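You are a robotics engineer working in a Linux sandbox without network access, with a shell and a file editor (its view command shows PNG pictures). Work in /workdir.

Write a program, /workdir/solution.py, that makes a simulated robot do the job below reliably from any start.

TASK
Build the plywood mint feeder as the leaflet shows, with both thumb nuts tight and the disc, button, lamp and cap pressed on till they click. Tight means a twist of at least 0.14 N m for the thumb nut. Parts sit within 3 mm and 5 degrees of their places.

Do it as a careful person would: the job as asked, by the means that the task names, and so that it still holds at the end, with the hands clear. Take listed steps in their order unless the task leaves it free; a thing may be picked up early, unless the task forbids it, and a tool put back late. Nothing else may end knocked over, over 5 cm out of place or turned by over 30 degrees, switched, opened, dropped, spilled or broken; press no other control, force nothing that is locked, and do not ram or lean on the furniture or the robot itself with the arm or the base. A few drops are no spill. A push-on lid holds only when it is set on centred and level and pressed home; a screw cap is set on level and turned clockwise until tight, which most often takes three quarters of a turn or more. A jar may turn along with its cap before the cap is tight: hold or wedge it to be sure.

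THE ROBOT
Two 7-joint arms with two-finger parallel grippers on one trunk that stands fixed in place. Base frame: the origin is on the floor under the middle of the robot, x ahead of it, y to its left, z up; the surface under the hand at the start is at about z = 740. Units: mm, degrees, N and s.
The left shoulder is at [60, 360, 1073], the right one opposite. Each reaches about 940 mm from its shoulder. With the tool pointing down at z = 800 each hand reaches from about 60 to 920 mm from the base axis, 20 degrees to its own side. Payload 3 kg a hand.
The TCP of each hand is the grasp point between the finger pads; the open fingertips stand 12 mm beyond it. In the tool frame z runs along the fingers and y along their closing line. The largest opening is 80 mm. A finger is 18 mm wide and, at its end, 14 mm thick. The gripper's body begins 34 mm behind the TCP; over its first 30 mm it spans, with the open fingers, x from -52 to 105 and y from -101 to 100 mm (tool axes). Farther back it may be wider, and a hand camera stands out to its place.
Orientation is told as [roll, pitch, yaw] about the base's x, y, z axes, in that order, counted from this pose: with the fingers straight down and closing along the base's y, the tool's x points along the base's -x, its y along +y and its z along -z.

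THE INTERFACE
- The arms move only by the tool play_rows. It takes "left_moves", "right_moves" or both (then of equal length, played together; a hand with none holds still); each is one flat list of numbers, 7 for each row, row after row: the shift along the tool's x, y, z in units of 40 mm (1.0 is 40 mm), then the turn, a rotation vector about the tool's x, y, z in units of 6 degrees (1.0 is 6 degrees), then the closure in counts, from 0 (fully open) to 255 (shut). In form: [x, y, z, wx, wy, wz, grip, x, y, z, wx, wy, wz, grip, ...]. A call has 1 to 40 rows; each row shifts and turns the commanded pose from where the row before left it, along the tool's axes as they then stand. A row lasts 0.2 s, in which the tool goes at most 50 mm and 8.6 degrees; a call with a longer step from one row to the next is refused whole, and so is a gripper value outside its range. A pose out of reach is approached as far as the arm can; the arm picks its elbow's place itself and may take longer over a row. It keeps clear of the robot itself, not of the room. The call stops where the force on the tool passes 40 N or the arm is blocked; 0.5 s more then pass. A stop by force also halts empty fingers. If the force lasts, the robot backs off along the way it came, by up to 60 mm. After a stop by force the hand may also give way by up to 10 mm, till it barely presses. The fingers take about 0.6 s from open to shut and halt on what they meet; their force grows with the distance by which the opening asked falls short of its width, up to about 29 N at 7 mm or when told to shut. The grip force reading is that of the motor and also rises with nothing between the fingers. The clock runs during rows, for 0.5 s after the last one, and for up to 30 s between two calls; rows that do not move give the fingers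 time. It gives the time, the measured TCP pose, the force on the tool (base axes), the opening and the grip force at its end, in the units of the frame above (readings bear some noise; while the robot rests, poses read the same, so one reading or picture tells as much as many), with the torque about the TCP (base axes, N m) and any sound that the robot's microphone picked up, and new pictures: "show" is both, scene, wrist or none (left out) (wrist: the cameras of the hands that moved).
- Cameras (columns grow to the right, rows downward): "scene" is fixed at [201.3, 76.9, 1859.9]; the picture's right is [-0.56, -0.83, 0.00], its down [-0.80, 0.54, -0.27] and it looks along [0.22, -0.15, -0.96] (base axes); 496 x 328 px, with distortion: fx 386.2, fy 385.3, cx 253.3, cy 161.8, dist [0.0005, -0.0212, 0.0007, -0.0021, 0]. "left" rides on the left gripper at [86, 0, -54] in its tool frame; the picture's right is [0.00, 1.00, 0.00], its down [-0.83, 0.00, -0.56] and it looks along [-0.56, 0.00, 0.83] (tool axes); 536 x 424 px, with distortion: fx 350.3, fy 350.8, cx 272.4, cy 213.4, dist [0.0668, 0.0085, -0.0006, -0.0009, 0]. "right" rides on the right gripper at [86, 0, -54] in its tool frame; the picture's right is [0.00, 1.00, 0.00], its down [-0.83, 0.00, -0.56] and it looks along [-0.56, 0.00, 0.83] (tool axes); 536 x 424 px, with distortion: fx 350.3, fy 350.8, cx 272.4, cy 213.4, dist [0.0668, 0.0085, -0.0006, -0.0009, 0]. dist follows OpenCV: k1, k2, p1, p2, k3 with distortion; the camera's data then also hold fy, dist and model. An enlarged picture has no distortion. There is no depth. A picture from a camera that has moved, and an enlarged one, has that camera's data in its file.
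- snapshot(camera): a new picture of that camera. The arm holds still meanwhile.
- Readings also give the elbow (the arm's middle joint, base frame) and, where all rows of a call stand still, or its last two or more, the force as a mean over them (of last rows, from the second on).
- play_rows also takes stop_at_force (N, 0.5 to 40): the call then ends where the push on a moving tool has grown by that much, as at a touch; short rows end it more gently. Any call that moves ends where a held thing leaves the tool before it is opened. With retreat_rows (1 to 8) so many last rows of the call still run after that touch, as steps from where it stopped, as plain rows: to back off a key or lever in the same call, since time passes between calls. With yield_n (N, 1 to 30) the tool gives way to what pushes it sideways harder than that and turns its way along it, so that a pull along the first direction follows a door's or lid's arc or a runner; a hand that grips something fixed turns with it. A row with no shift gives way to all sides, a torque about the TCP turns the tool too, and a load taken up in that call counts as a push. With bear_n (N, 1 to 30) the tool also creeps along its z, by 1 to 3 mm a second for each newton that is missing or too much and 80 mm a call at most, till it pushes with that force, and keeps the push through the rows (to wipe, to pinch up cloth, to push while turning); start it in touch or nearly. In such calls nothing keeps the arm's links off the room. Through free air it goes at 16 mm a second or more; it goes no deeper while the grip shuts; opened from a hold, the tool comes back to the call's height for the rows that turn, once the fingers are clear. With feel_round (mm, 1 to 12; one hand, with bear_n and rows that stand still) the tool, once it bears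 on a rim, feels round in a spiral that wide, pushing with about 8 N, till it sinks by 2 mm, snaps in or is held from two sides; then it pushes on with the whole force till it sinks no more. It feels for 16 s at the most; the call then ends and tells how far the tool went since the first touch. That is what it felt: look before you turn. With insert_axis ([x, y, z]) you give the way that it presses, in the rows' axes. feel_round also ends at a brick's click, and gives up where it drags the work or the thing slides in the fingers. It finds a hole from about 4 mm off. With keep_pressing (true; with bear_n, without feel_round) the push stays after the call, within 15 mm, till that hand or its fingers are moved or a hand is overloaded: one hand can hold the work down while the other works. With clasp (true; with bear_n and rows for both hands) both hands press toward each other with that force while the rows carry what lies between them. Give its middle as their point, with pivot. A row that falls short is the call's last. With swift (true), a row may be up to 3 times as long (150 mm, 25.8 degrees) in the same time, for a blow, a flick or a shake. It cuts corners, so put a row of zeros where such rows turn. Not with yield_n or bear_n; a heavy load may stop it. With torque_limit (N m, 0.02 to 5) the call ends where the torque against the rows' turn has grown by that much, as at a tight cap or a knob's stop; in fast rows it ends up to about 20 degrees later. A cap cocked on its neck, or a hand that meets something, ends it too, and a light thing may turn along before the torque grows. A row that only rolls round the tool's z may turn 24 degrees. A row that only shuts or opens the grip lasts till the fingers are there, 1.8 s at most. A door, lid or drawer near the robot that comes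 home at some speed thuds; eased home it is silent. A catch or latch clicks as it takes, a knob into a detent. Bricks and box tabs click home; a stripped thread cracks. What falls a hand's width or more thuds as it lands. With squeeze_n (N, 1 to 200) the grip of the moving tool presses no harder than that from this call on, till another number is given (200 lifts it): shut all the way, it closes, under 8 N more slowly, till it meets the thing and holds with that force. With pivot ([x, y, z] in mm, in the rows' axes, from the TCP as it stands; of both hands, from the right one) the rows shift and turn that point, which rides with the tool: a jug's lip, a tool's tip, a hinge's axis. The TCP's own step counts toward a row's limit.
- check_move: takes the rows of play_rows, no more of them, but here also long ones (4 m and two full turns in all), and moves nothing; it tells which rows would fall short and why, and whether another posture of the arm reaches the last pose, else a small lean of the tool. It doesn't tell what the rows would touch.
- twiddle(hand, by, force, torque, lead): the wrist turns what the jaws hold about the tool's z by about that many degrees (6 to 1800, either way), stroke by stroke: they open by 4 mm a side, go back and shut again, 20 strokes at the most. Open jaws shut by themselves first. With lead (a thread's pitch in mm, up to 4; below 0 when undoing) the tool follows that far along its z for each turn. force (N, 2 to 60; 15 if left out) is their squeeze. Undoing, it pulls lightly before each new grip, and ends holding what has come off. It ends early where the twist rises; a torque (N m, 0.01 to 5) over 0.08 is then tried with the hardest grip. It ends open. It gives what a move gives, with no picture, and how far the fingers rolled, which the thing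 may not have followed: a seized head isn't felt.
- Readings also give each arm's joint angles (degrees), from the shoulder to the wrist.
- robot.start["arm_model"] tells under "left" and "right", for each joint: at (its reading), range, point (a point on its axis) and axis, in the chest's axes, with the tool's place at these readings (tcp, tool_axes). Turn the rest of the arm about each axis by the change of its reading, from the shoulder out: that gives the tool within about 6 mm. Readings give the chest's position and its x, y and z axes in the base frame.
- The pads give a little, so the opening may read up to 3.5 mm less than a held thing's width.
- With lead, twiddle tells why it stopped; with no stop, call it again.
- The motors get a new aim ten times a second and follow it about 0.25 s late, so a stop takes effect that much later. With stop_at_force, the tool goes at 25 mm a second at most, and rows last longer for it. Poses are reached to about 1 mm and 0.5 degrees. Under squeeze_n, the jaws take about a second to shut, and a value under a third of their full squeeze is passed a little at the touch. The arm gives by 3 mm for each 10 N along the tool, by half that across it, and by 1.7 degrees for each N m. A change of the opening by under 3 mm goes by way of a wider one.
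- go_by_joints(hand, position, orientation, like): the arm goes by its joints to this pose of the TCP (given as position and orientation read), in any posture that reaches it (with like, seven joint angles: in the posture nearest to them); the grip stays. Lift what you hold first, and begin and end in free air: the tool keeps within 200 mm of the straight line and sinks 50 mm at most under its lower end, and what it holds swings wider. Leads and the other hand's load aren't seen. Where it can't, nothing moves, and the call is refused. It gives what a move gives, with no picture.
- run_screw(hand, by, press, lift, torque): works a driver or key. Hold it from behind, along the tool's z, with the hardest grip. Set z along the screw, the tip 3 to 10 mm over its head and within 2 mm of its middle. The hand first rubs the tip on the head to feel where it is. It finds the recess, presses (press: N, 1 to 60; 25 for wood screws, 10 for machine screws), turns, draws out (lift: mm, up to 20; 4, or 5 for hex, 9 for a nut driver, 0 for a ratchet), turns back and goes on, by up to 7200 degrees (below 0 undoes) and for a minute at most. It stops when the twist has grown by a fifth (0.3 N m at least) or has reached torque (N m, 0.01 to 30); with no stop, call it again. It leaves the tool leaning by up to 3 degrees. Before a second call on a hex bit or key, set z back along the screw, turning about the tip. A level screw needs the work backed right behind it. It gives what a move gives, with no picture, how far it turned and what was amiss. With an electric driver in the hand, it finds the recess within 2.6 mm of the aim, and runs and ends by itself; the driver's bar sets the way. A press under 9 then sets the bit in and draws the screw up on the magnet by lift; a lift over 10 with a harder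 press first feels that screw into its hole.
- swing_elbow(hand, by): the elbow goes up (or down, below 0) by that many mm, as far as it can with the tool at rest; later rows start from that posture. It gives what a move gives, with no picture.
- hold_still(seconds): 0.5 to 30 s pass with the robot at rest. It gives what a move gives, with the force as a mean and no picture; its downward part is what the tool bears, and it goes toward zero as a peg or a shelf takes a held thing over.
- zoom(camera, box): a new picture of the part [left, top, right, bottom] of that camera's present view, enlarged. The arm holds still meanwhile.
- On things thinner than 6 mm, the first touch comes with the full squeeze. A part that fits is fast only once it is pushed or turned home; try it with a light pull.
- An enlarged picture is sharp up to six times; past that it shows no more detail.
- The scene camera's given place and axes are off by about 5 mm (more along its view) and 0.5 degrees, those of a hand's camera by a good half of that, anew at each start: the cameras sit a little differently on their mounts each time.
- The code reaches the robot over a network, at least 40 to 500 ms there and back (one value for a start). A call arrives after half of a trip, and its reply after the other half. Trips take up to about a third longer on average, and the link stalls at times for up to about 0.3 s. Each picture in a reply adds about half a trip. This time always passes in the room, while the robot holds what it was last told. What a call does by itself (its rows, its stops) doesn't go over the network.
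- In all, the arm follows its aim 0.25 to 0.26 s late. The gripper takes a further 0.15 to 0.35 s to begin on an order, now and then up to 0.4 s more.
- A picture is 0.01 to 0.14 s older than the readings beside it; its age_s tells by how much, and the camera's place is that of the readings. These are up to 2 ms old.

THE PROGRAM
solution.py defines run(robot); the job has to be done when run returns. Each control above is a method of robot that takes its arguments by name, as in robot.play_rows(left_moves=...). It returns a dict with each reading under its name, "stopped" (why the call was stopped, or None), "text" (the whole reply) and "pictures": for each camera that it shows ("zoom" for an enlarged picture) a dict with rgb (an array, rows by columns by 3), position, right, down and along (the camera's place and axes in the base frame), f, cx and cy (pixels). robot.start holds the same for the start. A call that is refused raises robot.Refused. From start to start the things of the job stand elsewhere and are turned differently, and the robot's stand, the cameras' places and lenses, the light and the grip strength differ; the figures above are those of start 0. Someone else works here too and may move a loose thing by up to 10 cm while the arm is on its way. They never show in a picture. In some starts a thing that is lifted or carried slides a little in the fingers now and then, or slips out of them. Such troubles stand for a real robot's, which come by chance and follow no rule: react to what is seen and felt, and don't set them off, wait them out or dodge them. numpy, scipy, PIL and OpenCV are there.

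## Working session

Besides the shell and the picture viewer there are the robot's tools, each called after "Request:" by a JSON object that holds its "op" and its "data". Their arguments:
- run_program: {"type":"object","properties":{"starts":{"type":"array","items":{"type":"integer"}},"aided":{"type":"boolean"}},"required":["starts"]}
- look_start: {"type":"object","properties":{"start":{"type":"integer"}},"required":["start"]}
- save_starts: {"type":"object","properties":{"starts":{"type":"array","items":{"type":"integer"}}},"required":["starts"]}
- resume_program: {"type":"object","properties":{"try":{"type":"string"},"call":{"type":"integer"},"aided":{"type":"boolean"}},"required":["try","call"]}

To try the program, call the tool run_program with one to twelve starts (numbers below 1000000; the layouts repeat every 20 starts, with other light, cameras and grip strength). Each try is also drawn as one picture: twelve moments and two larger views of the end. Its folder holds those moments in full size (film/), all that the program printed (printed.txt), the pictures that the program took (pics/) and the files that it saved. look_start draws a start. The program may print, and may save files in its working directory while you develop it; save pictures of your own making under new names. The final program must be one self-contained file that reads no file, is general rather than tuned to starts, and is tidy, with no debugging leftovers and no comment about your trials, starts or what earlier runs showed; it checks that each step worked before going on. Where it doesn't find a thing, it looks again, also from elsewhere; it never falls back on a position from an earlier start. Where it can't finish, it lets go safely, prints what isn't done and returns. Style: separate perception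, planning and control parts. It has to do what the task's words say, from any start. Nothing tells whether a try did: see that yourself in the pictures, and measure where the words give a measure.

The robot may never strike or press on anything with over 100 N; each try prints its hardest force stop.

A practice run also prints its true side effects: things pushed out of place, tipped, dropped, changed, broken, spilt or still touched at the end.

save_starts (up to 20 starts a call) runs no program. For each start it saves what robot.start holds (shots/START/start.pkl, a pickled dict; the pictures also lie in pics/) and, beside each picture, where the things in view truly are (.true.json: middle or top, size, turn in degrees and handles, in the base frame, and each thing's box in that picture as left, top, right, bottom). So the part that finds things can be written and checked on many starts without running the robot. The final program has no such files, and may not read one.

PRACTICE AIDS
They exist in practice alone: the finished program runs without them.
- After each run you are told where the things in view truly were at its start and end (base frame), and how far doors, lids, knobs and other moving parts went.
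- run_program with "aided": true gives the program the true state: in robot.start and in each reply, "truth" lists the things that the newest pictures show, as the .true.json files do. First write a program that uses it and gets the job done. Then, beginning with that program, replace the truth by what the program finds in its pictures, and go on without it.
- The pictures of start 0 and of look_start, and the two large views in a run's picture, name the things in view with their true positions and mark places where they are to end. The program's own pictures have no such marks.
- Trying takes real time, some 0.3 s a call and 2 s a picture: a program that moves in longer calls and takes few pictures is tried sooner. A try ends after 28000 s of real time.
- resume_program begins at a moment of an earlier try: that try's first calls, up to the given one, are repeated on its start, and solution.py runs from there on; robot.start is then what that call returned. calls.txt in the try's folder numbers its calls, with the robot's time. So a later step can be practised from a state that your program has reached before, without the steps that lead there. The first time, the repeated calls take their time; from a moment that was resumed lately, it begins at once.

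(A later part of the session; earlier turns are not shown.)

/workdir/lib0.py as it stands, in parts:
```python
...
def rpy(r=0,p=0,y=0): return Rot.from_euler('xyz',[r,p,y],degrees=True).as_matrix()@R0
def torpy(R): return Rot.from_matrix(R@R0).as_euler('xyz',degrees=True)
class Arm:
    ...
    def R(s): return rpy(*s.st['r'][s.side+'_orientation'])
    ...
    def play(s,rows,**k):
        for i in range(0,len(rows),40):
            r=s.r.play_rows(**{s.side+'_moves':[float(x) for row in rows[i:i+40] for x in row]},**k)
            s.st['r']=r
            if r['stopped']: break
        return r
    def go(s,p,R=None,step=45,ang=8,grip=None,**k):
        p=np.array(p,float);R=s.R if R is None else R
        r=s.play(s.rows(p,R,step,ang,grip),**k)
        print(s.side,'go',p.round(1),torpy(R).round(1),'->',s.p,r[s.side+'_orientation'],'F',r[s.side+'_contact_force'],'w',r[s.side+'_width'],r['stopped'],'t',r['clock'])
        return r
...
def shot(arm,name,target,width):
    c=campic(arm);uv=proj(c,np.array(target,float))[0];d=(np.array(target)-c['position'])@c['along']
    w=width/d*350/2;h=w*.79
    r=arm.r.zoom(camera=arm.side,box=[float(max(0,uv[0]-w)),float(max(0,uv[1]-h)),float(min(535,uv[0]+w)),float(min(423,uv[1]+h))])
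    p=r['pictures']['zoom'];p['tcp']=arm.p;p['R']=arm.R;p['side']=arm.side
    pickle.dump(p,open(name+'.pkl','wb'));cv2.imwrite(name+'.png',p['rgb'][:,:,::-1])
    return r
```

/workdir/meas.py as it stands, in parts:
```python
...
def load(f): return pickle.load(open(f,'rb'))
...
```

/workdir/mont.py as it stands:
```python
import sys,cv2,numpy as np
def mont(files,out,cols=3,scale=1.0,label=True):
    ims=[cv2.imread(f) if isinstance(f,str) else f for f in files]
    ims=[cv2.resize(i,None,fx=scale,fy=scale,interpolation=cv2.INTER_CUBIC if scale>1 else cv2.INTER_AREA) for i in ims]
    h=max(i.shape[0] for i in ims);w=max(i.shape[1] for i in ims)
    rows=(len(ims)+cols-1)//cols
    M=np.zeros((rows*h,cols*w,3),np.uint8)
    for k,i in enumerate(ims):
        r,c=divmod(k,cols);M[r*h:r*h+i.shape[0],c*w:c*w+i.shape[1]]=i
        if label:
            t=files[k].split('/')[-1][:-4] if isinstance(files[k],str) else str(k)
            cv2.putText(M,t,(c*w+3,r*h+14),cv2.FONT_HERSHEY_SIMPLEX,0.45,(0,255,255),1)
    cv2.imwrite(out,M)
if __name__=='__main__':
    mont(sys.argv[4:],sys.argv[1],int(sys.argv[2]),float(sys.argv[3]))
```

```bash
cd /workdir; ls -l --time-style=full-iso runs/005_start0/{solution.py,base_0.png,wall_3.png,film.png}; python3 mont.py v/a.png 4 0.95 shots/{9,10,11,12,13,14,15,16,17,18,19}/pics/000_scene.png; python3 mont.py v/b.png 5 0.7 shots/{0,1,2,3,4,5,6,7,8,9,10,11,12,13,14,15,16,17,18,19}/pics/000_right.png
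python3 - <<'E'
import pickle,numpy as np
from lib0 import *
np.set_printoptions(precision=3,suppress=True,linewidth=200)
for s in range(20):
    st=pickle.load(open(f'shots/{s}/start.pkl','rb'))
    o=[]
    for side in('left','right'):
        p=st['pictures'][side];R=rpy(*st[side+'_orientation'])
        o+=[st[side+'_position'],(R.T@(p['position']-st[side+'_position'])).round(1),(R.T@p['along']).round(3),p['f'],p['cx'],p['cy'],p['dist'][:2],p['rgb'].shape]
    print(s,*o[:8],'|',*o[8:12],st['chest position'],st['pictures']['scene']['position'],st['pictures']['scene']['rgb'].shape)
E
```

```text
-rw-r--r-- 1 agent agent  239725 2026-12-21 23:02:46.872175638 +0000 runs/005_start0/base_0.png
-rw-r--r-- 1 agent agent 1409160 1970-01-01 00:00:00.000000000 +0000 runs/005_start0/film.png
-rw-r--r-- 1 agent agent    1409 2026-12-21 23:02:39.706072277 +0000 runs/005_start0/solution.py
-rw-r--r-- 1 agent agent  234238 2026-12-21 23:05:20.124182061 +0000 runs/005_start0/wall_3.png
0 [633.1, 171.4, 1049.6] [ 86.1   0.2 -54.5] [-0.562  0.     0.827] 350.3 272.4 213.4 [0.067 0.009] (424, 536, 3) | [507.8, -301.5, 1026.8] [ 85.2  -0.3 -53.6] [-0.563  0.     0.827] 350.3 [0.1, 0.2, 1073.1] [ 201.3   76.9 1859.9] (328, 496, 3)
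1 [584.9, 324.0, 1045.9] [ 86.1   0.2 -54.3] [-0.562  0.001  0.827] 350.3 272.4 213.4 [0.067 0.009] (424, 536, 3) | [628.9, -194.1, 1050.5] [ 85.   -0.1 -53.1] [-0.562  0.001  0.827] 350.3 [-0.0, 0.2, 1073.1] [ 158.7   80.5 1850.6] (328, 496, 3)
2 [623.5, 192.9, 988.8] [ 85.8  -0.1 -54.4] [-0.562  0.     0.827] 350.3 272.4 213.4 [0.067 0.009] (424, 536, 3) | [452.8, -341.1, 980.1] [ 85.7  -1.3 -53.4] [-0.562  0.     0.827] 350.3 [-0.0, -0.0, 1073.2] [ 423.3 -345.4 1801. ] (328, 496, 3)
3 [607.9, 174.1, 1086.7] [ 85.8   0.3 -54.1] [-0.563 -0.001  0.826] 350.3 272.4 213.4 [0.067 0.009] (424, 536, 3) | [512.0, -259.2, 1010.6] [ 85.8  -1.4 -53.2] [-0.563 -0.     0.826] 350.3 [0.0, -0.1, 1073.0] [ 273.7 -192.7 1874.2] (328, 496, 3)
4 [637.6, 137.4, 1008.6] [ 86.2  -0.4 -54.5] [-0.563  0.     0.827] 350.3 272.4 213.4 [0.067 0.009] (424, 536, 3) | [488.9, -398.1, 1022.7] [ 87.9   0.5 -53.2] [-0.563 -0.     0.827] 350.3 [0.2, -0.0, 1073.1] [ 214.1    0.9 1823.2] (328, 496, 3)
5 [490.9, 167.7, 1028.1] [ 86.4   0.2 -54.4] [-0.563 -0.     0.827] 350.3 272.4 213.4 [0.067 0.009] (424, 536, 3) | [604.6, -243.9, 980.1] [ 85.6   1.7 -53.2] [-0.563 -0.     0.827] 350.3 [0.0, 0.1, 1073.1] [ 430.7  961.5 1196.8] (328, 496, 3)
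6 [482.0, 56.0, 1029.3] [ 86.6   0.3 -54.5] [-0.563 -0.001  0.827] 350.3 272.4 213.4 [0.067 0.009] (424, 536, 3) | [474.7, -340.5, 1020.1] [ 85.6   1.2 -53.3] [-0.562 -0.001  0.827] 350.3 [0.0, 0.1, 1073.1] [ 190.1  589.  1566.9] (328, 496, 3)
7 [547.0, 260.9, 1018.8] [ 86.   -0.1 -54. ] [-0.562  0.001  0.827] 350.3 272.4 213.4 [0.067 0.009] (424, 536, 3) | [519.7, -255.5, 1075.6] [ 86.   -1.1 -53.7] [-0.562  0.001  0.827] 350.3 [-0.0, -0.1, 1072.9] [ 118.7   29.7 1786.3] (328, 496, 3)
8 [519.4, 22.3, 1063.6] [ 86.1  -0.3 -54.5] [-0.562 -0.001  0.827] 350.3 272.4 213.4 [0.067 0.009] (424, 536, 3) | [543.5, -398.0, 987.9] [ 87.5  -0.3 -53.2] [-0.562 -0.001  0.827] 350.3 [-0.0, 0.2, 1073.0] [  18.8 -796.4 1486.2] (328, 496, 3)
9 [623.1, 259.5, 1038.1] [ 86.2  -0.5 -54.5] [-0.562 -0.001  0.827] 350.3 272.4 213.4 [0.067 0.009] (424, 536, 3) | [537.2, -224.7, 1024.1] [ 87.5   0.2 -53.5] [-0.562 -0.     0.827] 350.3 [-0.1, -0.1, 1073.1] [ 104.    33.  1783.5] (328, 496, 3)
10 [530.6, 259.6, 1018.1] [ 86.6   0.2 -54.4] [-0.561 -0.001  0.828] 350.3 272.4 213.4 [0.067 0.009] (424, 536, 3) | [540.3, -280.5, 1023.1] [ 85.7   1.3 -53.4] [-0.561  0.     0.828] 350.3 [0.0, -0.1, 1072.9] [ 439.9 -212.3 1811. ] (328, 496, 3)
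11 [597.3, -5.4, 1054.9] [ 86.6  -0.3 -54.5] [-0.563 -0.     0.826] 350.3 272.4 213.4 [0.067 0.009] (424, 536, 3) | [543.5, -436.1, 1081.9] [ 87.1   1.5 -53.5] [-0.563 -0.001  0.827] 350.3 [0.0, 0.3, 1073.1] [  73.3  -64.6 1833.3] (328, 496, 3)
12 [482.0, 54.6, 1032.1] [ 86.    0.2 -54.5] [-0.562  0.     0.827] 350.3 272.4 213.4 [0.067 0.009] (424, 536, 3) | [442.7, -413.7, 1059.0] [ 85.1  -0.5 -53.7] [-0.562  0.     0.827] 350.3 [0.1, -0.2, 1073.0] [  72.  -108.9 1831. ] (328, 496, 3)
13 [502.4, 141.8, 1003.5] [ 86.2  -0.4 -54.5] [-0.561 -0.001  0.828] 350.3 272.4 213.4 [0.067 0.009] (424, 536, 3) | [514.5, -284.0, 1038.3] [ 87.5   0.1 -53.6] [-0.561 -0.001  0.828] 350.3 [-0.0, -0.3, 1073.0] [   19.7 -1111.2  1550.9] (328, 496, 3)
14 [458.1, 258.1, 1088.4] [ 86.6   0.  -54.4] [-0.563 -0.     0.827] 350.3 272.4 213.4 [0.067 0.009] (424, 536, 3) | [599.4, -125.9, 992.2] [ 84.8   0.2 -53. ] [-0.563 -0.     0.826] 350.3 [-0.1, -0.1, 1073.1] [ 277.   -85.9 2174.4] (328, 496, 3)
15 [517.2, 265.1, 992.2] [ 86.4  -0.2 -54.4] [-0.562  0.001  0.827] 350.3 272.4 213.4 [0.067 0.009] (424, 536, 3) | [528.3, -131.1, 1039.4] [ 87.5   0.6 -53.6] [-0.562  0.001  0.827] 350.3 [0.1, 0.2, 1073.2] [  55.5 -672.2 1440.8] (328, 496, 3)
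16 [479.3, 74.8, 1037.3] [ 86.7   0.1 -54.4] [-0.563 -0.001  0.827] 350.3 272.4 213.4 [0.067 0.009] (424, 536, 3) | [493.2, -353.3, 1036.1] [ 86.7   1.5 -53.1] [-0.563 -0.001  0.827] 350.3 [-0.2, -0.1, 1072.9] [  84.5  777.5 1101.9] (328, 496, 3)
17 [531.9, 262.1, 1057.4] [ 85.6   0.2 -54.6] [-0.562 -0.001  0.827] 350.3 272.4 213.4 [0.067 0.009] (424, 536, 3) | [516.5, -132.9, 1018.4] [ 86.   -1.3 -53.3] [-0.562 -0.002  0.827] 350.3 [0.0, 0.0, 1073.1] [ 140.   208.1 2129.7] (328, 496, 3)
18 [499.5, 153.4, 1087.3] [ 85.8  -0.1 -54.3] [-0.562  0.001  0.827] 350.3 272.4 213.4 [0.067 0.009] (424, 536, 3) | [584.8, -278.1, 984.3] [ 85.8  -1.3 -53.5] [-0.562  0.001  0.827] 350.3 [-0.1, 0.0, 1072.9] [ 158.6  -52.3 1798.6] (328, 496, 3)
19 [661.6, 224.6, 1054.0] [ 86.4  -0.4 -54.5] [-0.562 -0.001  0.827] 350.3 272.4 213.4 [0.067 0.009] (424, 536, 3) | [480.4, -203.3, 1068.1] [ 87.3   0.1 -53.5] [-0.562 -0.     0.827] 350.3 [-0.0, 0.1, 1073.0] [ 148.3 1055.4 1595.5] (328, 496, 3)
```

View /workdir/v/a.png

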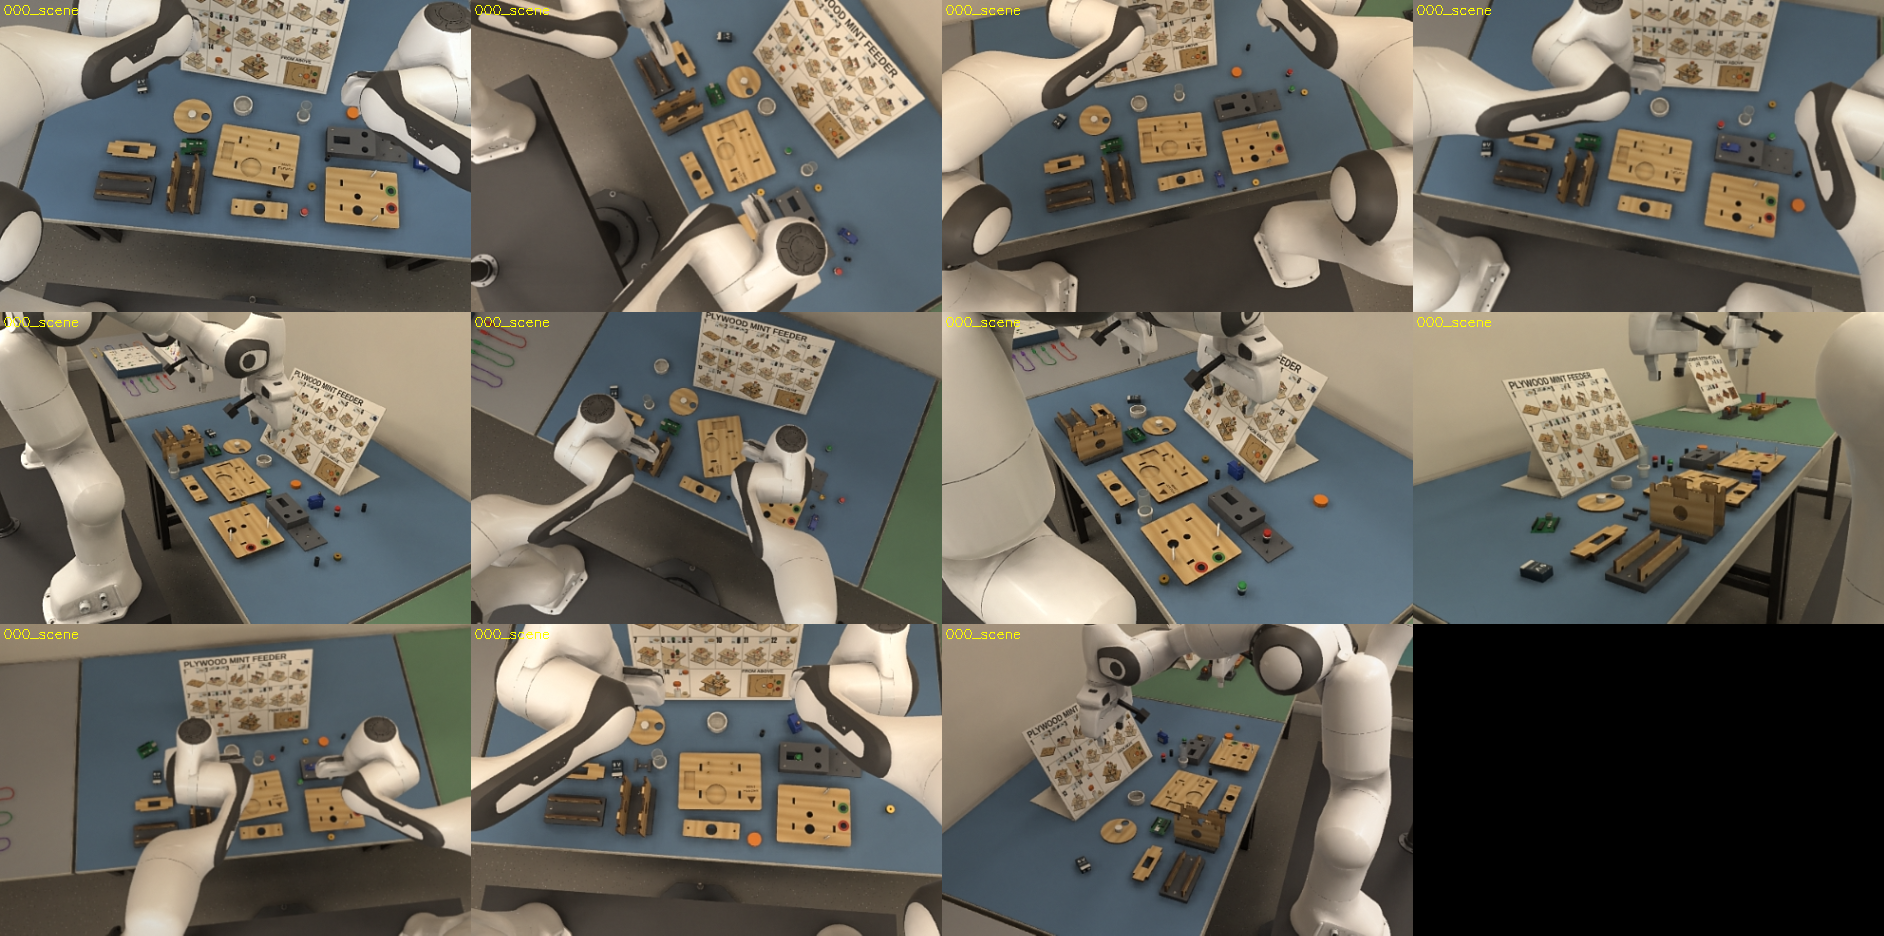

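View /workdir/v/b.png

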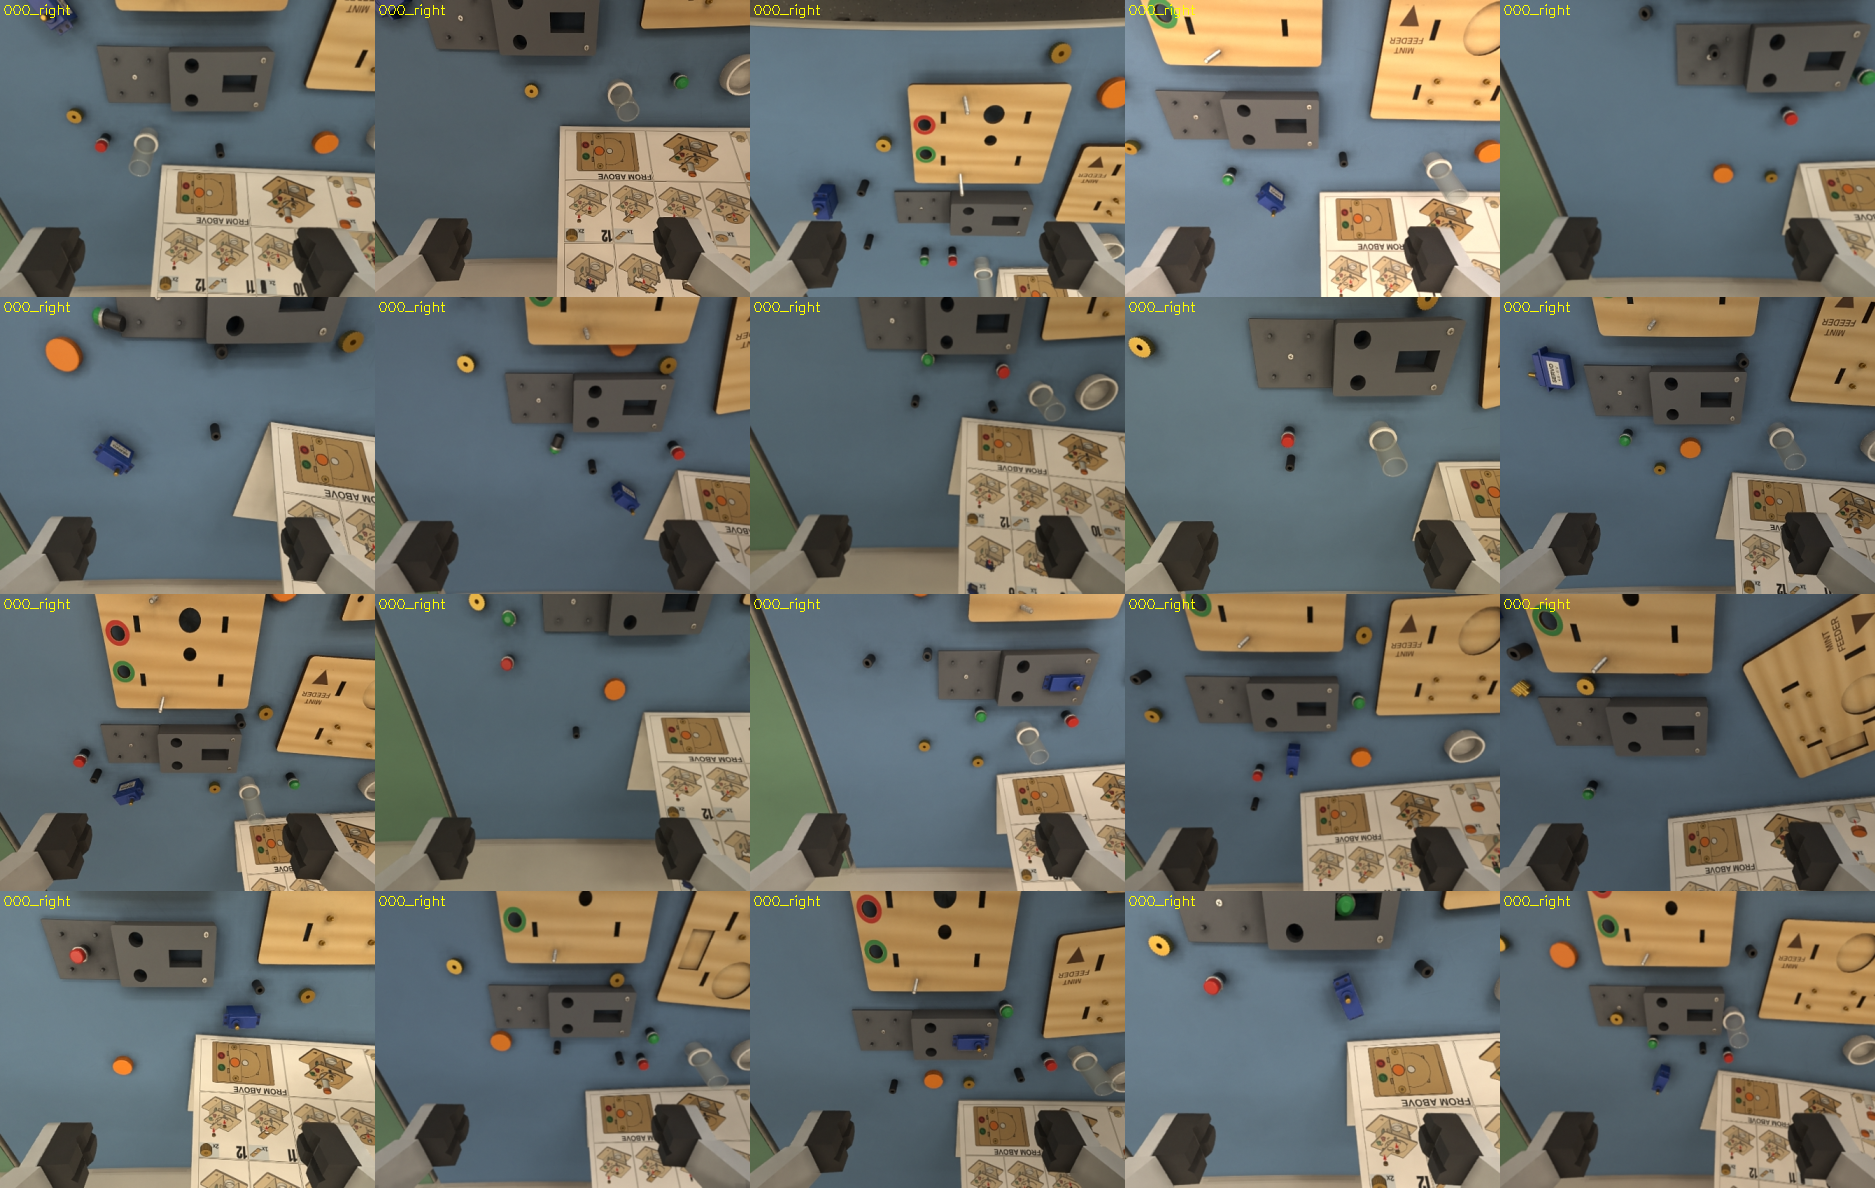

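```bash
cd /workdir; python3 - <<'E'
import pickle,numpy as np,glob,os,json
from lib0 import *
np.set_printoptions(precision=3,suppress=True,linewidth=200)
fs=sorted(glob.glob('runs/005_start0/*.pkl'),key=os.path.getmtime)
for f in fs[::2]:
    p=pickle.load(open(f,'rb'));R=p['R']
    C=np.c_[p['right'],p['down'],p['along']]
    print(f.split('/')[-1].ljust(14),p['side'],torpy(R).round(0),(R.T@(p['position']-p['tcp'])).round(1),(p['position']-p['tcp']-R@[86,0,-54]).round(1),Rot.from_matrix(R.T@C).as_rotvec(degrees=True).round(2),p['f'],p['cx'],p['cy'])
for s in range(20):
    t=json.load(open(f'/workdir/shots/{s}/pics/000_scene.true.json'))['things']
    print(s,[(x['name'],x['tilt'],x['foot_top_z']) for x in t[6:] if x['tilt'] or (x['foot_top_z'][0]!=740 and x['name'] not in('hopper bridge','feeder deck'))], t[0]['foot_top_z'],t[0]['tilt'])
E
```

```text
base_0.pkl     right [ 0. 34.  0.] [ 84.9  -0.3 -54.4] [ 1.2 -0.3 -0.3] [-26.73 -26.85  87.08] 581.5 266.0 209.3
base_2.pkl     right [  0. -10.  90.] [ 86.6  -0.7 -53.5] [ 0.7 -0.5 -0.6] [-26.67 -26.8   87.14] 585.8 268.6 211.5
deck_1.pkl     right [-0. -4.  0.] [ 84.9  -0.3 -53.7] [ 1.1 -0.3 -0.2] [-26.7  -26.73  87.04] 594.4 266.8 205.2
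bridge_0.pkl   right [-1. 34. -1.] [ 84.8  -0.6 -54.2] [ 1.2 -0.6 -0.5] [-26.95 -26.72  86.99] 727.7 265.2 213.0
bridge_2.pkl   right [ -0. -10.  90.] [ 86.7  -1.  -53.4] [ 1.  -0.6 -0.7] [-26.63 -26.81  87.23] 725.8 269.3 210.6
servo_1.pkl    right [  0. -10.   0.] [ 85.9  -0.5 -53.9] [ 0.1 -0.5 -0.1] [-26.73 -26.76  87.04] 1223.1 264.9 210.1
button_0.pkl   right [-0. 34. -0.] [ 85.2  -0.3 -54.4] [ 0.9 -0.3 -0.1] [-26.84 -26.79  86.97] 1763.0 259.4 204.1
button_2.pkl   right [  0. -10.  90.] [ 86.3  -0.9 -53.6] [ 0.9 -0.2 -0.4] [-26.61 -26.85  87.1 ] 1759.6 273.2 209.7
tube_1.pkl     right [  0. -10.   0.] [ 85.4   0.2 -53.6] [ 0.7  0.2 -0.3] [-26.7  -26.8   87.05] 1067.1 271.6 215.7
nut_0.pkl      right [-0. 34. -0.] [ 84.9  -0.9 -54.4] [ 1.1 -0.9 -0.3] [-26.84 -26.79  87.01] 1370.5 278.4 214.3
nut_2.pkl      right [  0. -10.  90.] [ 86.8  -0.9 -53.3] [ 0.9 -0.6 -0.8] [-26.72 -26.77  87.17] 1372.5 270.7 211.8
spacer_1.pkl   right [  0. -10.   0.] [ 85.3  -0.6 -53.6] [ 0.7 -0.6 -0.3] [-26.71 -26.81  87.03] 2124.4 270.3 217.6
cap_1.pkl      right [  0. -10.   0.] [ 85.3  -0.4 -53.1] [ 0.8 -0.4 -0.8] [-26.73 -26.79  87.05] 1607.9 269.9 217.3
lamp_1.pkl     right [ 0. -0.  0.] [ 84.6  -0.8 -53.8] [ 1.4 -0.7 -0.1] [-26.67 -26.72  87.07] 1709.6 274.0 195.2
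holder_1.pkl   right [ -0. -10.   0.] [ 85.5   0.2 -53.5] [ 0.6  0.2 -0.4] [-26.69 -26.73  87.02] 584.5 266.8 215.2
dish_1.pkl     left [ -1. -10.   0.] [ 86.6  -0.2 -54.1] [-0.6 -0.2 -0. ] [-27.34 -26.8   87.18] 1431.5 263.4 200.6
disc_1.pkl     left [  0. -10.   0.] [ 85.8   0.3 -54.7] [0.1 0.3 0.7] [-26.67 -26.81  87.13] 994.2 274.8 208.6
board_0.pkl    left [ 0. 34.  0.] [ 86.    0.6 -54.5] [0.3 0.6 0.5] [-26.67 -26.87  87.22] 1264.5 266.6 217.2
board_2.pkl    left [ -0. -10. -90.] [ 86.2  -0.1 -54.5] [-0.1  0.3  0.4] [-26.92 -26.7   86.91] 1259.4 262.2 206.6
battery_1.pkl  left [  0. -10.   0.] [ 86.5   0.7 -54.3] [-0.5  0.7  0.3] [-26.62 -26.81  87.08] 1368.5 277.0 206.9
plate_0.pkl    left [ 0. 34.  0.] [ 86.    0.4 -54.1] [0.  0.4 0. ] [-26.73 -26.88  87.15] 841.7 266.2 213.7
plate_2.pkl    left [  0. -10. -90.] [ 87.2  -0.1 -54.5] [-0.1  1.2  0.3] [-26.85 -26.73  86.95] 840.9 264.4 210.9
brace_1.pkl    left [-0.  3. -0.] [ 86.5  -0.2 -55. ] [-0.5 -0.2  1. ] [-26.76 -26.71  87.15] 788.7 266.6 200.3
brace_3.pkl    left [ -2.   1. -16.] [ 86.2   0.3 -54.2] [-0.1  0.3  0.2] [-26.84 -26.92  87.02] 774.2 263.9 230.2
wall_1.pkl     left [ -1. -10.   0.] [ 85.7  -0.8 -54.6] [ 0.2 -0.8  0.7] [-26.9  -26.66  87.21] 831.9 261.9 212.7
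wall_3.pkl     left [  0. -30. -90.] [ 86.4   0.  -54.4] [0.  0.5 0.2] [-26.92 -26.87  87.04] 838.3 271.0 206.6
0 [('controller board', 0, [750.0, 762.0])] [740.0, 762.0] 0
1 [('controller board', 0, [750.0, 762.0]), ('servo', 90, [740.0, 760.0]), ('start button', 0, [753.0, 785.0])] [740.0, 762.0] 0
2 [] [740.0, 762.0] 0
3 [('controller board', 0, [750.0, 763.0])] [740.0, 762.0] 0
4 [('controller board', 0, [750.0, 762.0]), ('spacer', 0, [745.0, 770.0])] [740.0, 762.0] 0
5 [('controller board', 0, [750.0, 762.0])] [740.0, 762.0] 0
6 [('controller board', 0, [750.0, 763.0])] [740.0, 762.0] 0
7 [] [740.0, 762.0] 0
8 [] [740.0, 762.0] 0
9 [('controller board', 0, [750.0, 762.0]), ('servo', 90, [740.0, 760.0])] [740.0, 762.0] 0
10 [('controller board', 0, [750.0, 763.0])] [740.0, 762.0] 0
11 [('controller board', 0, [750.0, 762.0])] [740.0, 762.0] 0
12 [('controller board', 0, [750.0, 762.0]), ('servo', 0, [743.0, 796.0])] [740.0, 762.0] 0
13 [('controller board', 0, [750.0, 763.0])] [740.0, 762.0] 0
14 [('controller board', 0, [750.0, 762.0])] [740.0, 762.0] 0
15 [('controller board', 0, [750.0, 762.0]), ('start button', 0, [745.0, 777.0])] [740.0, 762.0] 0
16 [] [740.0, 762.0] 0
17 [('servo', 0, [743.0, 796.0])] [740.0, 762.0] 0
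18 [] [740.0, 762.0] 0
19 [('controller board', 0, [750.0, 762.0])] [740.0, 762.0] 0
```

```bash
cd /workdir; cat > core0.py <<'E'
import numpy as np, cv2, pickle
from scipy.spatial.transform import Rotation
def pose(p=(0,0,0),R=None,yaw=0):
    T=np.eye(4);T[:3,:3]=Rotation.from_euler('z',yaw,degrees=True).as_matrix() if R is None else R;T[:3,3]=p;return T
def twist(v): return pose(v[:3],Rotation.from_rotvec(v[3:6],degrees=True).as_matrix())
def apply(T,P): return P@T[:3,:3].T+T[:3,3]
inv=np.linalg.inv
def circle(r,x=0,y=0,n=48):
    a=np.arange(n)*2*np.pi/n;return np.c_[x+r*np.cos(a),y+r*np.sin(a)]
def box(w,h,x=0,y=0,c=0):
    if not c: return np.array([[-w,-h],[w,-h],[w,h],[-w,h]])/2+[x,y]
    out=[]
    for k,(sx,sy) in enumerate([(1,1),(-1,1),(-1,-1),(1,-1)]):
        for a in np.radians(np.arange(4)*30+90*k): out.append([x+sx*(w/2-c)+c*np.cos(a),y+sy*(h/2-c)+c*np.sin(a)])
    return np.array(out)
def samples(loops,step=2.):
    P=[];N=[];G=[]
    for g,(L,z,sg) in enumerate(loops):
        for a,b in zip(L,np.roll(L,-1,0)):
            l=np.linalg.norm(b-a);n=max(1,int(l/step));t=(b-a)/l
            for s in (np.arange(n)+.5)/n:
                P.append([*(a+s*(b-a)),z]);N.append([sg*t[1],-sg*t[0],0]);G.append(g)
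    return np.array(P),np.array(N),np.array(G)
class Pic:
    def __init__(s,d):
        s.d=d;s.rgb=d['rgb'].astype(np.float32);s.T0=pose(d['position'],Rotation.from_matrix(np.c_[d['right'],d['down'],d['along']]).as_matrix());s.fix=np.zeros(7)
    def project(s,P,fix=None):
        fix=s.fix if fix is None else fix
        Q=apply(inv(s.T0@twist(fix)),P);d=s.d;x=Q[:,0]/Q[:,2];y=Q[:,1]/Q[:,2]
        if 'dist' in d:
            k1,k2,p1,p2,_=d['dist'];r2=x*x+y*y;k=1+k1*r2+k2*r2*r2
            x,y=x*k+2*p1*x*y+p2*(r2+2*x*x),y*k+p1*(r2+2*y*y)+2*p2*x*y
        k=1+fix[6]/100
        return np.c_[k*d['f']*x+d['cx'],k*d.get('fy',d['f'])*y+d['cy']]
def edges(pic,T,P,N,reach,chan=(1,0,-1),thr=6):
    W=apply(T,P);u=pic.project(W);t=pic.project(apply(T,P+.1*np.cross([0,0,1],N)))-u;t/=np.linalg.norm(t,axis=1)[:,None]
    n=np.c_[t[:,1],-t[:,0]];o=pic.project(apply(T,P+.1*N))-u;n*=np.sign((n*o).sum(1))[:,None]
    s=np.arange(-reach-2,reach+2.01,.5);im=cv2.GaussianBlur(pic.rgb@np.float32(chan),(0,0),.8)
    g=(u[:,None]+n[:,None]*s[None,:,None]).astype(np.float32)
    pr=cv2.remap(im,g[...,0],g[...,1],cv2.INTER_CUBIC,borderMode=cv2.BORDER_REPLICATE)
    d=pr[:,:-2]-pr[:,2:];s=s[1:-1];k=d[:,1:-1].argmax(1)+1;i=np.arange(len(u))
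    a,b,c=d[i,k-1],d[i,k],d[i,k+1];off=s[k]+.5*np.clip(.5*(a-c)/np.minimum(a-2*b+c,-1e-6),-1,1)
    h,w=im.shape;ok=(b>thr)&(abs(off)<reach)&(u[:,0]>4)&(u[:,0]<w-5)&(u[:,1]>4)&(u[:,1]<h-5)
    return ok,u+n*off[:,None],n
E
cat > t1.py <<'E'
from core0 import *
from scipy.optimize import least_squares
np.set_printoptions(precision=2,suppress=True,linewidth=200)
d='runs/005_start0/'
M={'deck':([(box(180,144,c=6),0,1)]+[(box(6.4,16.4,x,y),0,-1) for x in(-50,50) for y in (-32,32)]+[(circle(7.7,-10,0),0,-1),(circle(12.2,-10,-36),0,-1)],pose([385,-290,768],yaw=-90)),
'base':([(box(210,150,c=6),0,1)]+[(box(6.4,20.4,x,y),0,-1) for x in(-50,50) for y in (-36,36)]+[(circle(26.5,-10,-36),0,-1),(box(27.5,49.5,-78,0),0,-1)],pose([480,-39,752],yaw=-94)),
'bridge':([(box(40,138,c=3),0,1),(circle(14.3),0,-1),(circle(2.8,0,57,16),0,-1),(circle(2.8,0,-57,16),0,-1)],pose([332,-40,762]))}
obs=[(n,Pic(pickle.load(open(d+f'{n}_{k}.pkl','rb')))) for n in M for k in range(3)]
S={n:samples(M[n][0]) for n in M};names=list(M)
for freef in (0,1):
  x=np.zeros(7+18);x[2]=9
  for reach in (10,6,3,2,2):
    E=[]
    for n,p in obs:
        p.fix=x[:7];k=names.index(n);T=M[n][1]@twist(x[7+6*k:13+6*k]);ok,u,nn=edges(p,T,*S[n][:2],reach);E.append((ok,u,nn))
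    def res(x,split=False):
        o=[]
        for (n,p),(ok,u,nn) in zip(obs,E):
            k=names.index(n);T=M[n][1]@twist(x[7+6*k:13+6*k]);o.append(((p.project(apply(T,S[n][0][ok]),x[:7])-u[ok])*nn[ok]).sum(1))
        return o if split else np.concatenate(o+[[x[6]*(0 if freef else 1e3)]])
    x=least_squares(res,x,loss='cauchy',f_scale=reach/4).x
  print('cam',x[:7])
  for k,n in enumerate(names): print(n,(M[n][1]@twist(x[7+6*k:13+6*k]))[:3,3],x[10+6*k:13+6*k])
  for (n,p),r,(ok,u,nn) in zip(obs,res(x,True),E):
    sh=np.linalg.lstsq(np.c_[nn[ok],np.ones(len(r))],r,rcond=None)[0]
    print(n,len(r),np.median(abs(r)).round(2),'shift px',sh, 'mm/px',round(250/p.d['f'],2))
E
python3 t1.py
```

```text
cam [ 0.34  1.13  9.39 -0.15  0.05 -0.24 -0.  ]
deck [ 386.5  -290.57  767.64] [ 0.08 -0.12  0.16]
base [481.11 -39.6  751.57] [ 0.08 -0.1   0.39]
bridge [333.41 -40.45 761.45] [-0.13 -0.31  0.12]
deck 496 0.13 shift px [ 0.08 -0.05 -0.09] mm/px 0.41
deck 494 0.12 shift px [-0.08 -0.01 -0.06] mm/px 0.42
deck 415 0.24 shift px [-0.12  0.01  0.1 ] mm/px 0.41
base 558 0.13 shift px [ 0.07 -0.01  0.1 ] mm/px 0.43
base 477 0.11 shift px [ 0.   -0.04  0.01] mm/px 0.43
base 454 0.15 shift px [-0.01  0.02 -0.01] mm/px 0.43
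bridge 258 0.21 shift px [ 0.14  0.04 -0.12] mm/px 0.34
bridge 258 0.09 shift px [-0.42  0.   -0.07] mm/px 0.34
bridge 258 0.1 shift px [ 0.05  0.1  -0.01] mm/px 0.34
cam [ 0.35  1.15  9.64 -0.15  0.05 -0.23 -0.11]
deck [ 386.5  -290.58  767.66] [ 0.08 -0.12  0.16]
base [481.11 -39.61 751.59] [ 0.08 -0.09  0.39]
bridge [333.41 -40.44 761.46] [-0.14 -0.31  0.12]
deck 496 0.14 shift px [ 0.07 -0.05 -0.1 ] mm/px 0.41
deck 494 0.12 shift px [-0.08 -0.01 -0.07] mm/px 0.42
deck 415 0.22 shift px [-0.13  0.02  0.1 ] mm/px 0.41
base 558 0.13 shift px [ 0.06 -0.01  0.1 ] mm/px 0.43
base 478 0.11 shift px [ 0.   -0.04  0.01] mm/px 0.43
base 454 0.15 shift px [-0.01  0.02 -0.01] mm/px 0.43
bridge 258 0.21 shift px [ 0.16  0.04 -0.12] mm/px 0.34
bridge 258 0.09 shift px [-0.43  0.   -0.06] mm/px 0.34
bridge 258 0.1 shift px [0.04 0.08 0.  ] mm/px 0.34
```

```bash
cd /workdir; cat > solution.py <<'E'
import sys,os; sys.path.insert(0,'/workdir')
from lib0 import *
np.set_printoptions(precision=2,suppress=True,linewidth=200)
def run(robot):
    st={'r':robot.start}
    L=Arm(robot,'left',st);Rr=Arm(robot,'right',st)
    def rep(A,tag):
        r=st['r'];s=''
        if A.side in r['pictures']:
            p=r['pictures'][A.side];s=(p['position']-A.p-A.R@[86,0,-54],Rot.from_matrix(A.R.T@np.c_[p['right'],p['down'],p['along']]).as_rotvec(degrees=True))
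        print(tag,A.p,r[A.side+'_orientation'],s,r['clock'],round(time.time()%1000,1))
    for A,t,R in[(Rr,[480,-100,900],rpy(0,0,20)),(Rr,[600,-40,880],rpy(0,0,-60)),(L,[400,350,900],rpy(0,0,-90))]:
        A.go(t,R);
        st['r']=robot.hold_still(seconds=0.5);rep(A,'hold')
        for i in range(3): A.play([[0]*7]);rep(A,'zero')
        for i in range(4): A.go(t,R)
        A.play([[0]*7],show='wrist');rep(A,'pic')
        for d in (0.2,0.2,0.2,-0.2,-0.2,-0.2,0.5,0.5,-0.5,-0.5,1,-1,2,-2):
            A.play([[d/40,0,0,0,0,0,0]]);rep(A,'dx %g'%d)
        for d in (0.2,0.2,-0.2,-0.2,1,-1):
            A.play([[0,0,0,0,0,d/6,0]]);rep(A,'dyaw %g'%d)
        A.play([[0]*7],show='wrist');rep(A,'pic')
    # the right hand, seen by the left camera
    Rr.go([520,-120,1000],rpy(0,0,0))
    L.go([520,300,1050],rpy(0,-45,-90))
    L.go([520,250,1030],rpy(0,-56,-90))
    def snap(n):
        r=robot.zoom(camera='left',box=[0,0,536,424]);p=r['pictures']['zoom'];p['otherp']=Rr.p;p['otherR']=Rr.R
        pickle.dump(p,open(n+'.pkl','wb'));cv2.imwrite(n+'.png',p['rgb'][:,:,::-1])
        shot(L,n+'z',Rr.p+[0,0,15],130);p=pickle.load(open(n+'z.pkl','rb'));p['otherp']=Rr.p;p['otherR']=Rr.R;pickle.dump(p,open(n+'z.pkl','wb'))
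    snap('hand0')
    Rr.go([520,-120,1000],rpy(0,0,90));snap('hand1')
    for g in (64,128,192,230,255):
        Rr.play([[0]*6+[g]]*3,show='wrist');print(g,st['r']['right_width'],st['r']['right_gripper_force'],st['r']['clock'])
    snap('hand2')
    Rr.go([520,-120,1000],rpy(0,0,-90),grip=0);snap('hand3')
    print(robot.check_move(right_moves=[0,0,0,0,0,30,0])['text'])
    print(robot.check_move(right_moves=[-12,0,0,0,0,0,0]))
E
```

```text
(no output)
```

Request:
{"op": "run_program", "data": {"starts": [0]}}

```text
start 0: the program ran to its end; ended at 114 s after 113 calls; force stops 0; side effects: none; picture: runs/006_start0/film.png
truly, at the start (base frame, mm): feeder base middle [480.0, -39.0, 751.0], turned -94.0 degrees; side wall middle [370.0, 175.0, 790.0], turned -90.0 degrees; cross brace middle [338.0, 305.0, 758.0], turned -90.0 degrees; side wall middle [370.0, 125.0, 790.0], turned -90.0 degrees; cross brace middle [382.0, 305.0, 758.0], turned -90.0 degrees; servo plate middle [460.0, 305.0, 759.0], turned -90.0 degrees; controller board middle [489.0, 151.0, 756.0], turned -101.0 degrees; block battery middle [523.0, 308.0, 749.0], turned 94.0 degrees; catch dish middle [624.0, -5.0, 750.0], turned -93.0 degrees; hopper bridge middle [332.0, -40.0, 759.0], turned 0.0 degrees; feeder deck middle [385.0, -290.0, 785.0], turned -90.0 degrees; servo middle [455.0, -451.0, 766.0], turned -151.0 degrees; spacer middle [649.0, -254.0, 752.0], turned 100.0 degrees; spacer middle [289.0, -85.0, 752.0], turned 11.0 degrees; hopper tube middle [628.0, -367.0, 782.0], turned 48.0 degrees; start button middle [632.0, -434.0, 756.0], turned -32.0 degrees
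truly, at the end (base frame, mm): feeder base middle [480.0, -39.0, 751.0], turned -94.0 degrees; side wall middle [370.0, 175.0, 790.0], turned -90.0 degrees; cross brace middle [338.0, 305.0, 758.0], turned -90.0 degrees; side wall middle [370.0, 125.0, 790.0], turned -90.0 degrees; cross brace middle [382.0, 305.0, 758.0], turned -90.0 degrees; servo plate middle [460.0, 305.0, 759.0], turned -90.0 degrees; controller board middle [489.0, 151.0, 756.0], turned -101.0 degrees; block battery middle [523.0, 308.0, 749.0], turned 94.0 degrees; catch dish middle [624.0, -5.0, 750.0], turned -93.0 degrees; hopper bridge middle [332.0, -40.0, 759.0], turned 0.0 degrees; feeder deck middle [385.0, -290.0, 785.0], turned -90.0 degrees; servo middle [455.0, -451.0, 766.0], turned -151.0 degrees; spacer middle [649.0, -254.0, 752.0], turned 100.0 degrees; spacer middle [289.0, -85.0, 752.0], turned 11.0 degrees; hopper tube middle [628.0, -367.0, 782.0], turned 48.0 degrees; start button middle [632.0, -434.0, 756.0], turned -32.0 degrees
rray([0.04, 0.41, 0.25]), array([-26.85, -26.76,  87.08])) 69.0 901.4
dx 0.2 [400.1 350.2 899.5] [0.1, -0.1, -89.9]  69.9 902.1
dx 0.2 [399.4 350.7 899.7] [0.1, -0.1, -89.9]  70.7 902.8
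dx 0.2 [399.4 350.6 899.7] [0.1, -0.1, -89.9]  71.6 903.4
dx -0.2 [399.4 350.6 899.7] [0.1, -0.1, -89.9]  72.4 904.4
dx -0.2 [399.7 350.8 900.1] [0.1, -0.1, -89.9]  73.2 905.2
dx -0.2 [399.6 350.8 900. ] [0.1, -0.1, -89.9]  74.1 905.9
dx 0.5 [400.1 350.9 899.8] [0.1, -0.1, -89.9]  74.9 906.6
dx 0.5 [400.1 350.8 899.9] [0.1, -0.1, -89.9]  75.8 907.3
dx -0.5 [400.1 350.8 899.8] [0.1, -0.1, -89.9]  76.6 908.0
dx -0.5 [400.1 350.8 899.8] [0.1, -0.1, -89.9]  77.5 909.2
dx 1 [400.1 350.8 899.8] [0.1, -0.1, -89.9]  78.3 909.9
dx -1 [400.1 350.8 899.8] [0.1, -0.1, -89.9]  79.2 910.6
dx 2 [399.8 352.3 899.9] [0.1, -0.1, -89.9]  80.0 911.2
dx -2 [400.  350.9 900.2] [0.1, -0.1, -89.9]  80.8 911.7
dyaw 0.2 [399.9 351.  900.1] [0.1, -0.1, -89.9]  81.7 912.3
dyaw 0.2 [399.9 351.  900.2] [0.1, -0.1, -90.4]  82.5 913.1
dyaw -0.2 [399.9 351.  900.2] [0.1, -0.1, -90.4]  83.4 914.1
dyaw -0.2 [399.9 351.  900.2] [0.1, -0.1, -89.9]  84.2 914.7
dyaw 1 [399.9 351.  900.1] [0.1, -0.1, -90.9]  85.1 915.5
dyaw -1 [399.9 351.1 900.2] [0.1, -0.1, -89.9]  85.9 916.2
pic [399.9 351.  900.2] [0.1, -0.1, -89.9] (array([0.24, 0.41, 0.55]), array([-26.86, -26.75,  87.07])) 86.8 917.9
right go [ 520. -120. 1000.] [0. 0. 0.] -> [ 519.4 -119.8  999.6] [0.1, -0.1, 0.3] F [0.3, 0.3, 0.1] w 79.6 None t 89.2
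left go [ 520.  300. 1050.] [ -0. -45. -90.] -> [ 519.6  298.2 1050.5] [0.2, -44.9, -90.3] F [-0.1, -0.9, -0.7] w 79.9 None t 91.2
left go [ 520.  250. 1030.] [  0. -56. -90.] -> [ 520.1  250.6 1029.2] [0.3, -55.8, -89.9] F [0.2, 0.1, -0.6] w 79.9 None t 92.3
right go [ 520. -120. 1000.] [ 0.  0. 90.] -> [ 519.8 -120.9 1000.5] [0.2, 0.0, 90.3] F [-0.2, -1.0, 0.2] w 79.6 None t 95.8
64 60.0 0.1 98.0
128 39.8 0.1 99.7
192 19.9 0.0 101.3
230 7.9 0.0 102.8
255 0.0 22.6 104.5
right go [ 520. -120. 1000.] [  0.   0. -90.] -> [ 520.5 -120.  1000.4] [0.2, 0.0, -89.9] F [0.3, -0.1, 0.5] w 79.9 None t 113.0
every row is in reach
{'stopped': None, 'text': 'right hand would fall short: row 1 (row 1: joint 2, 7 at its end (1 is at the shoulder); short by 309.0 mm and 0.0 degrees; another posture of the arm reaches the last pose)', 'right hand would fall short': 'row 1 (row 1: joint 2, 7 at its end (1 is at the shoulder); short by 309.0 mm and 0.0 degrees; another posture of the arm reaches the last pose)', 'pictures': {}}
```

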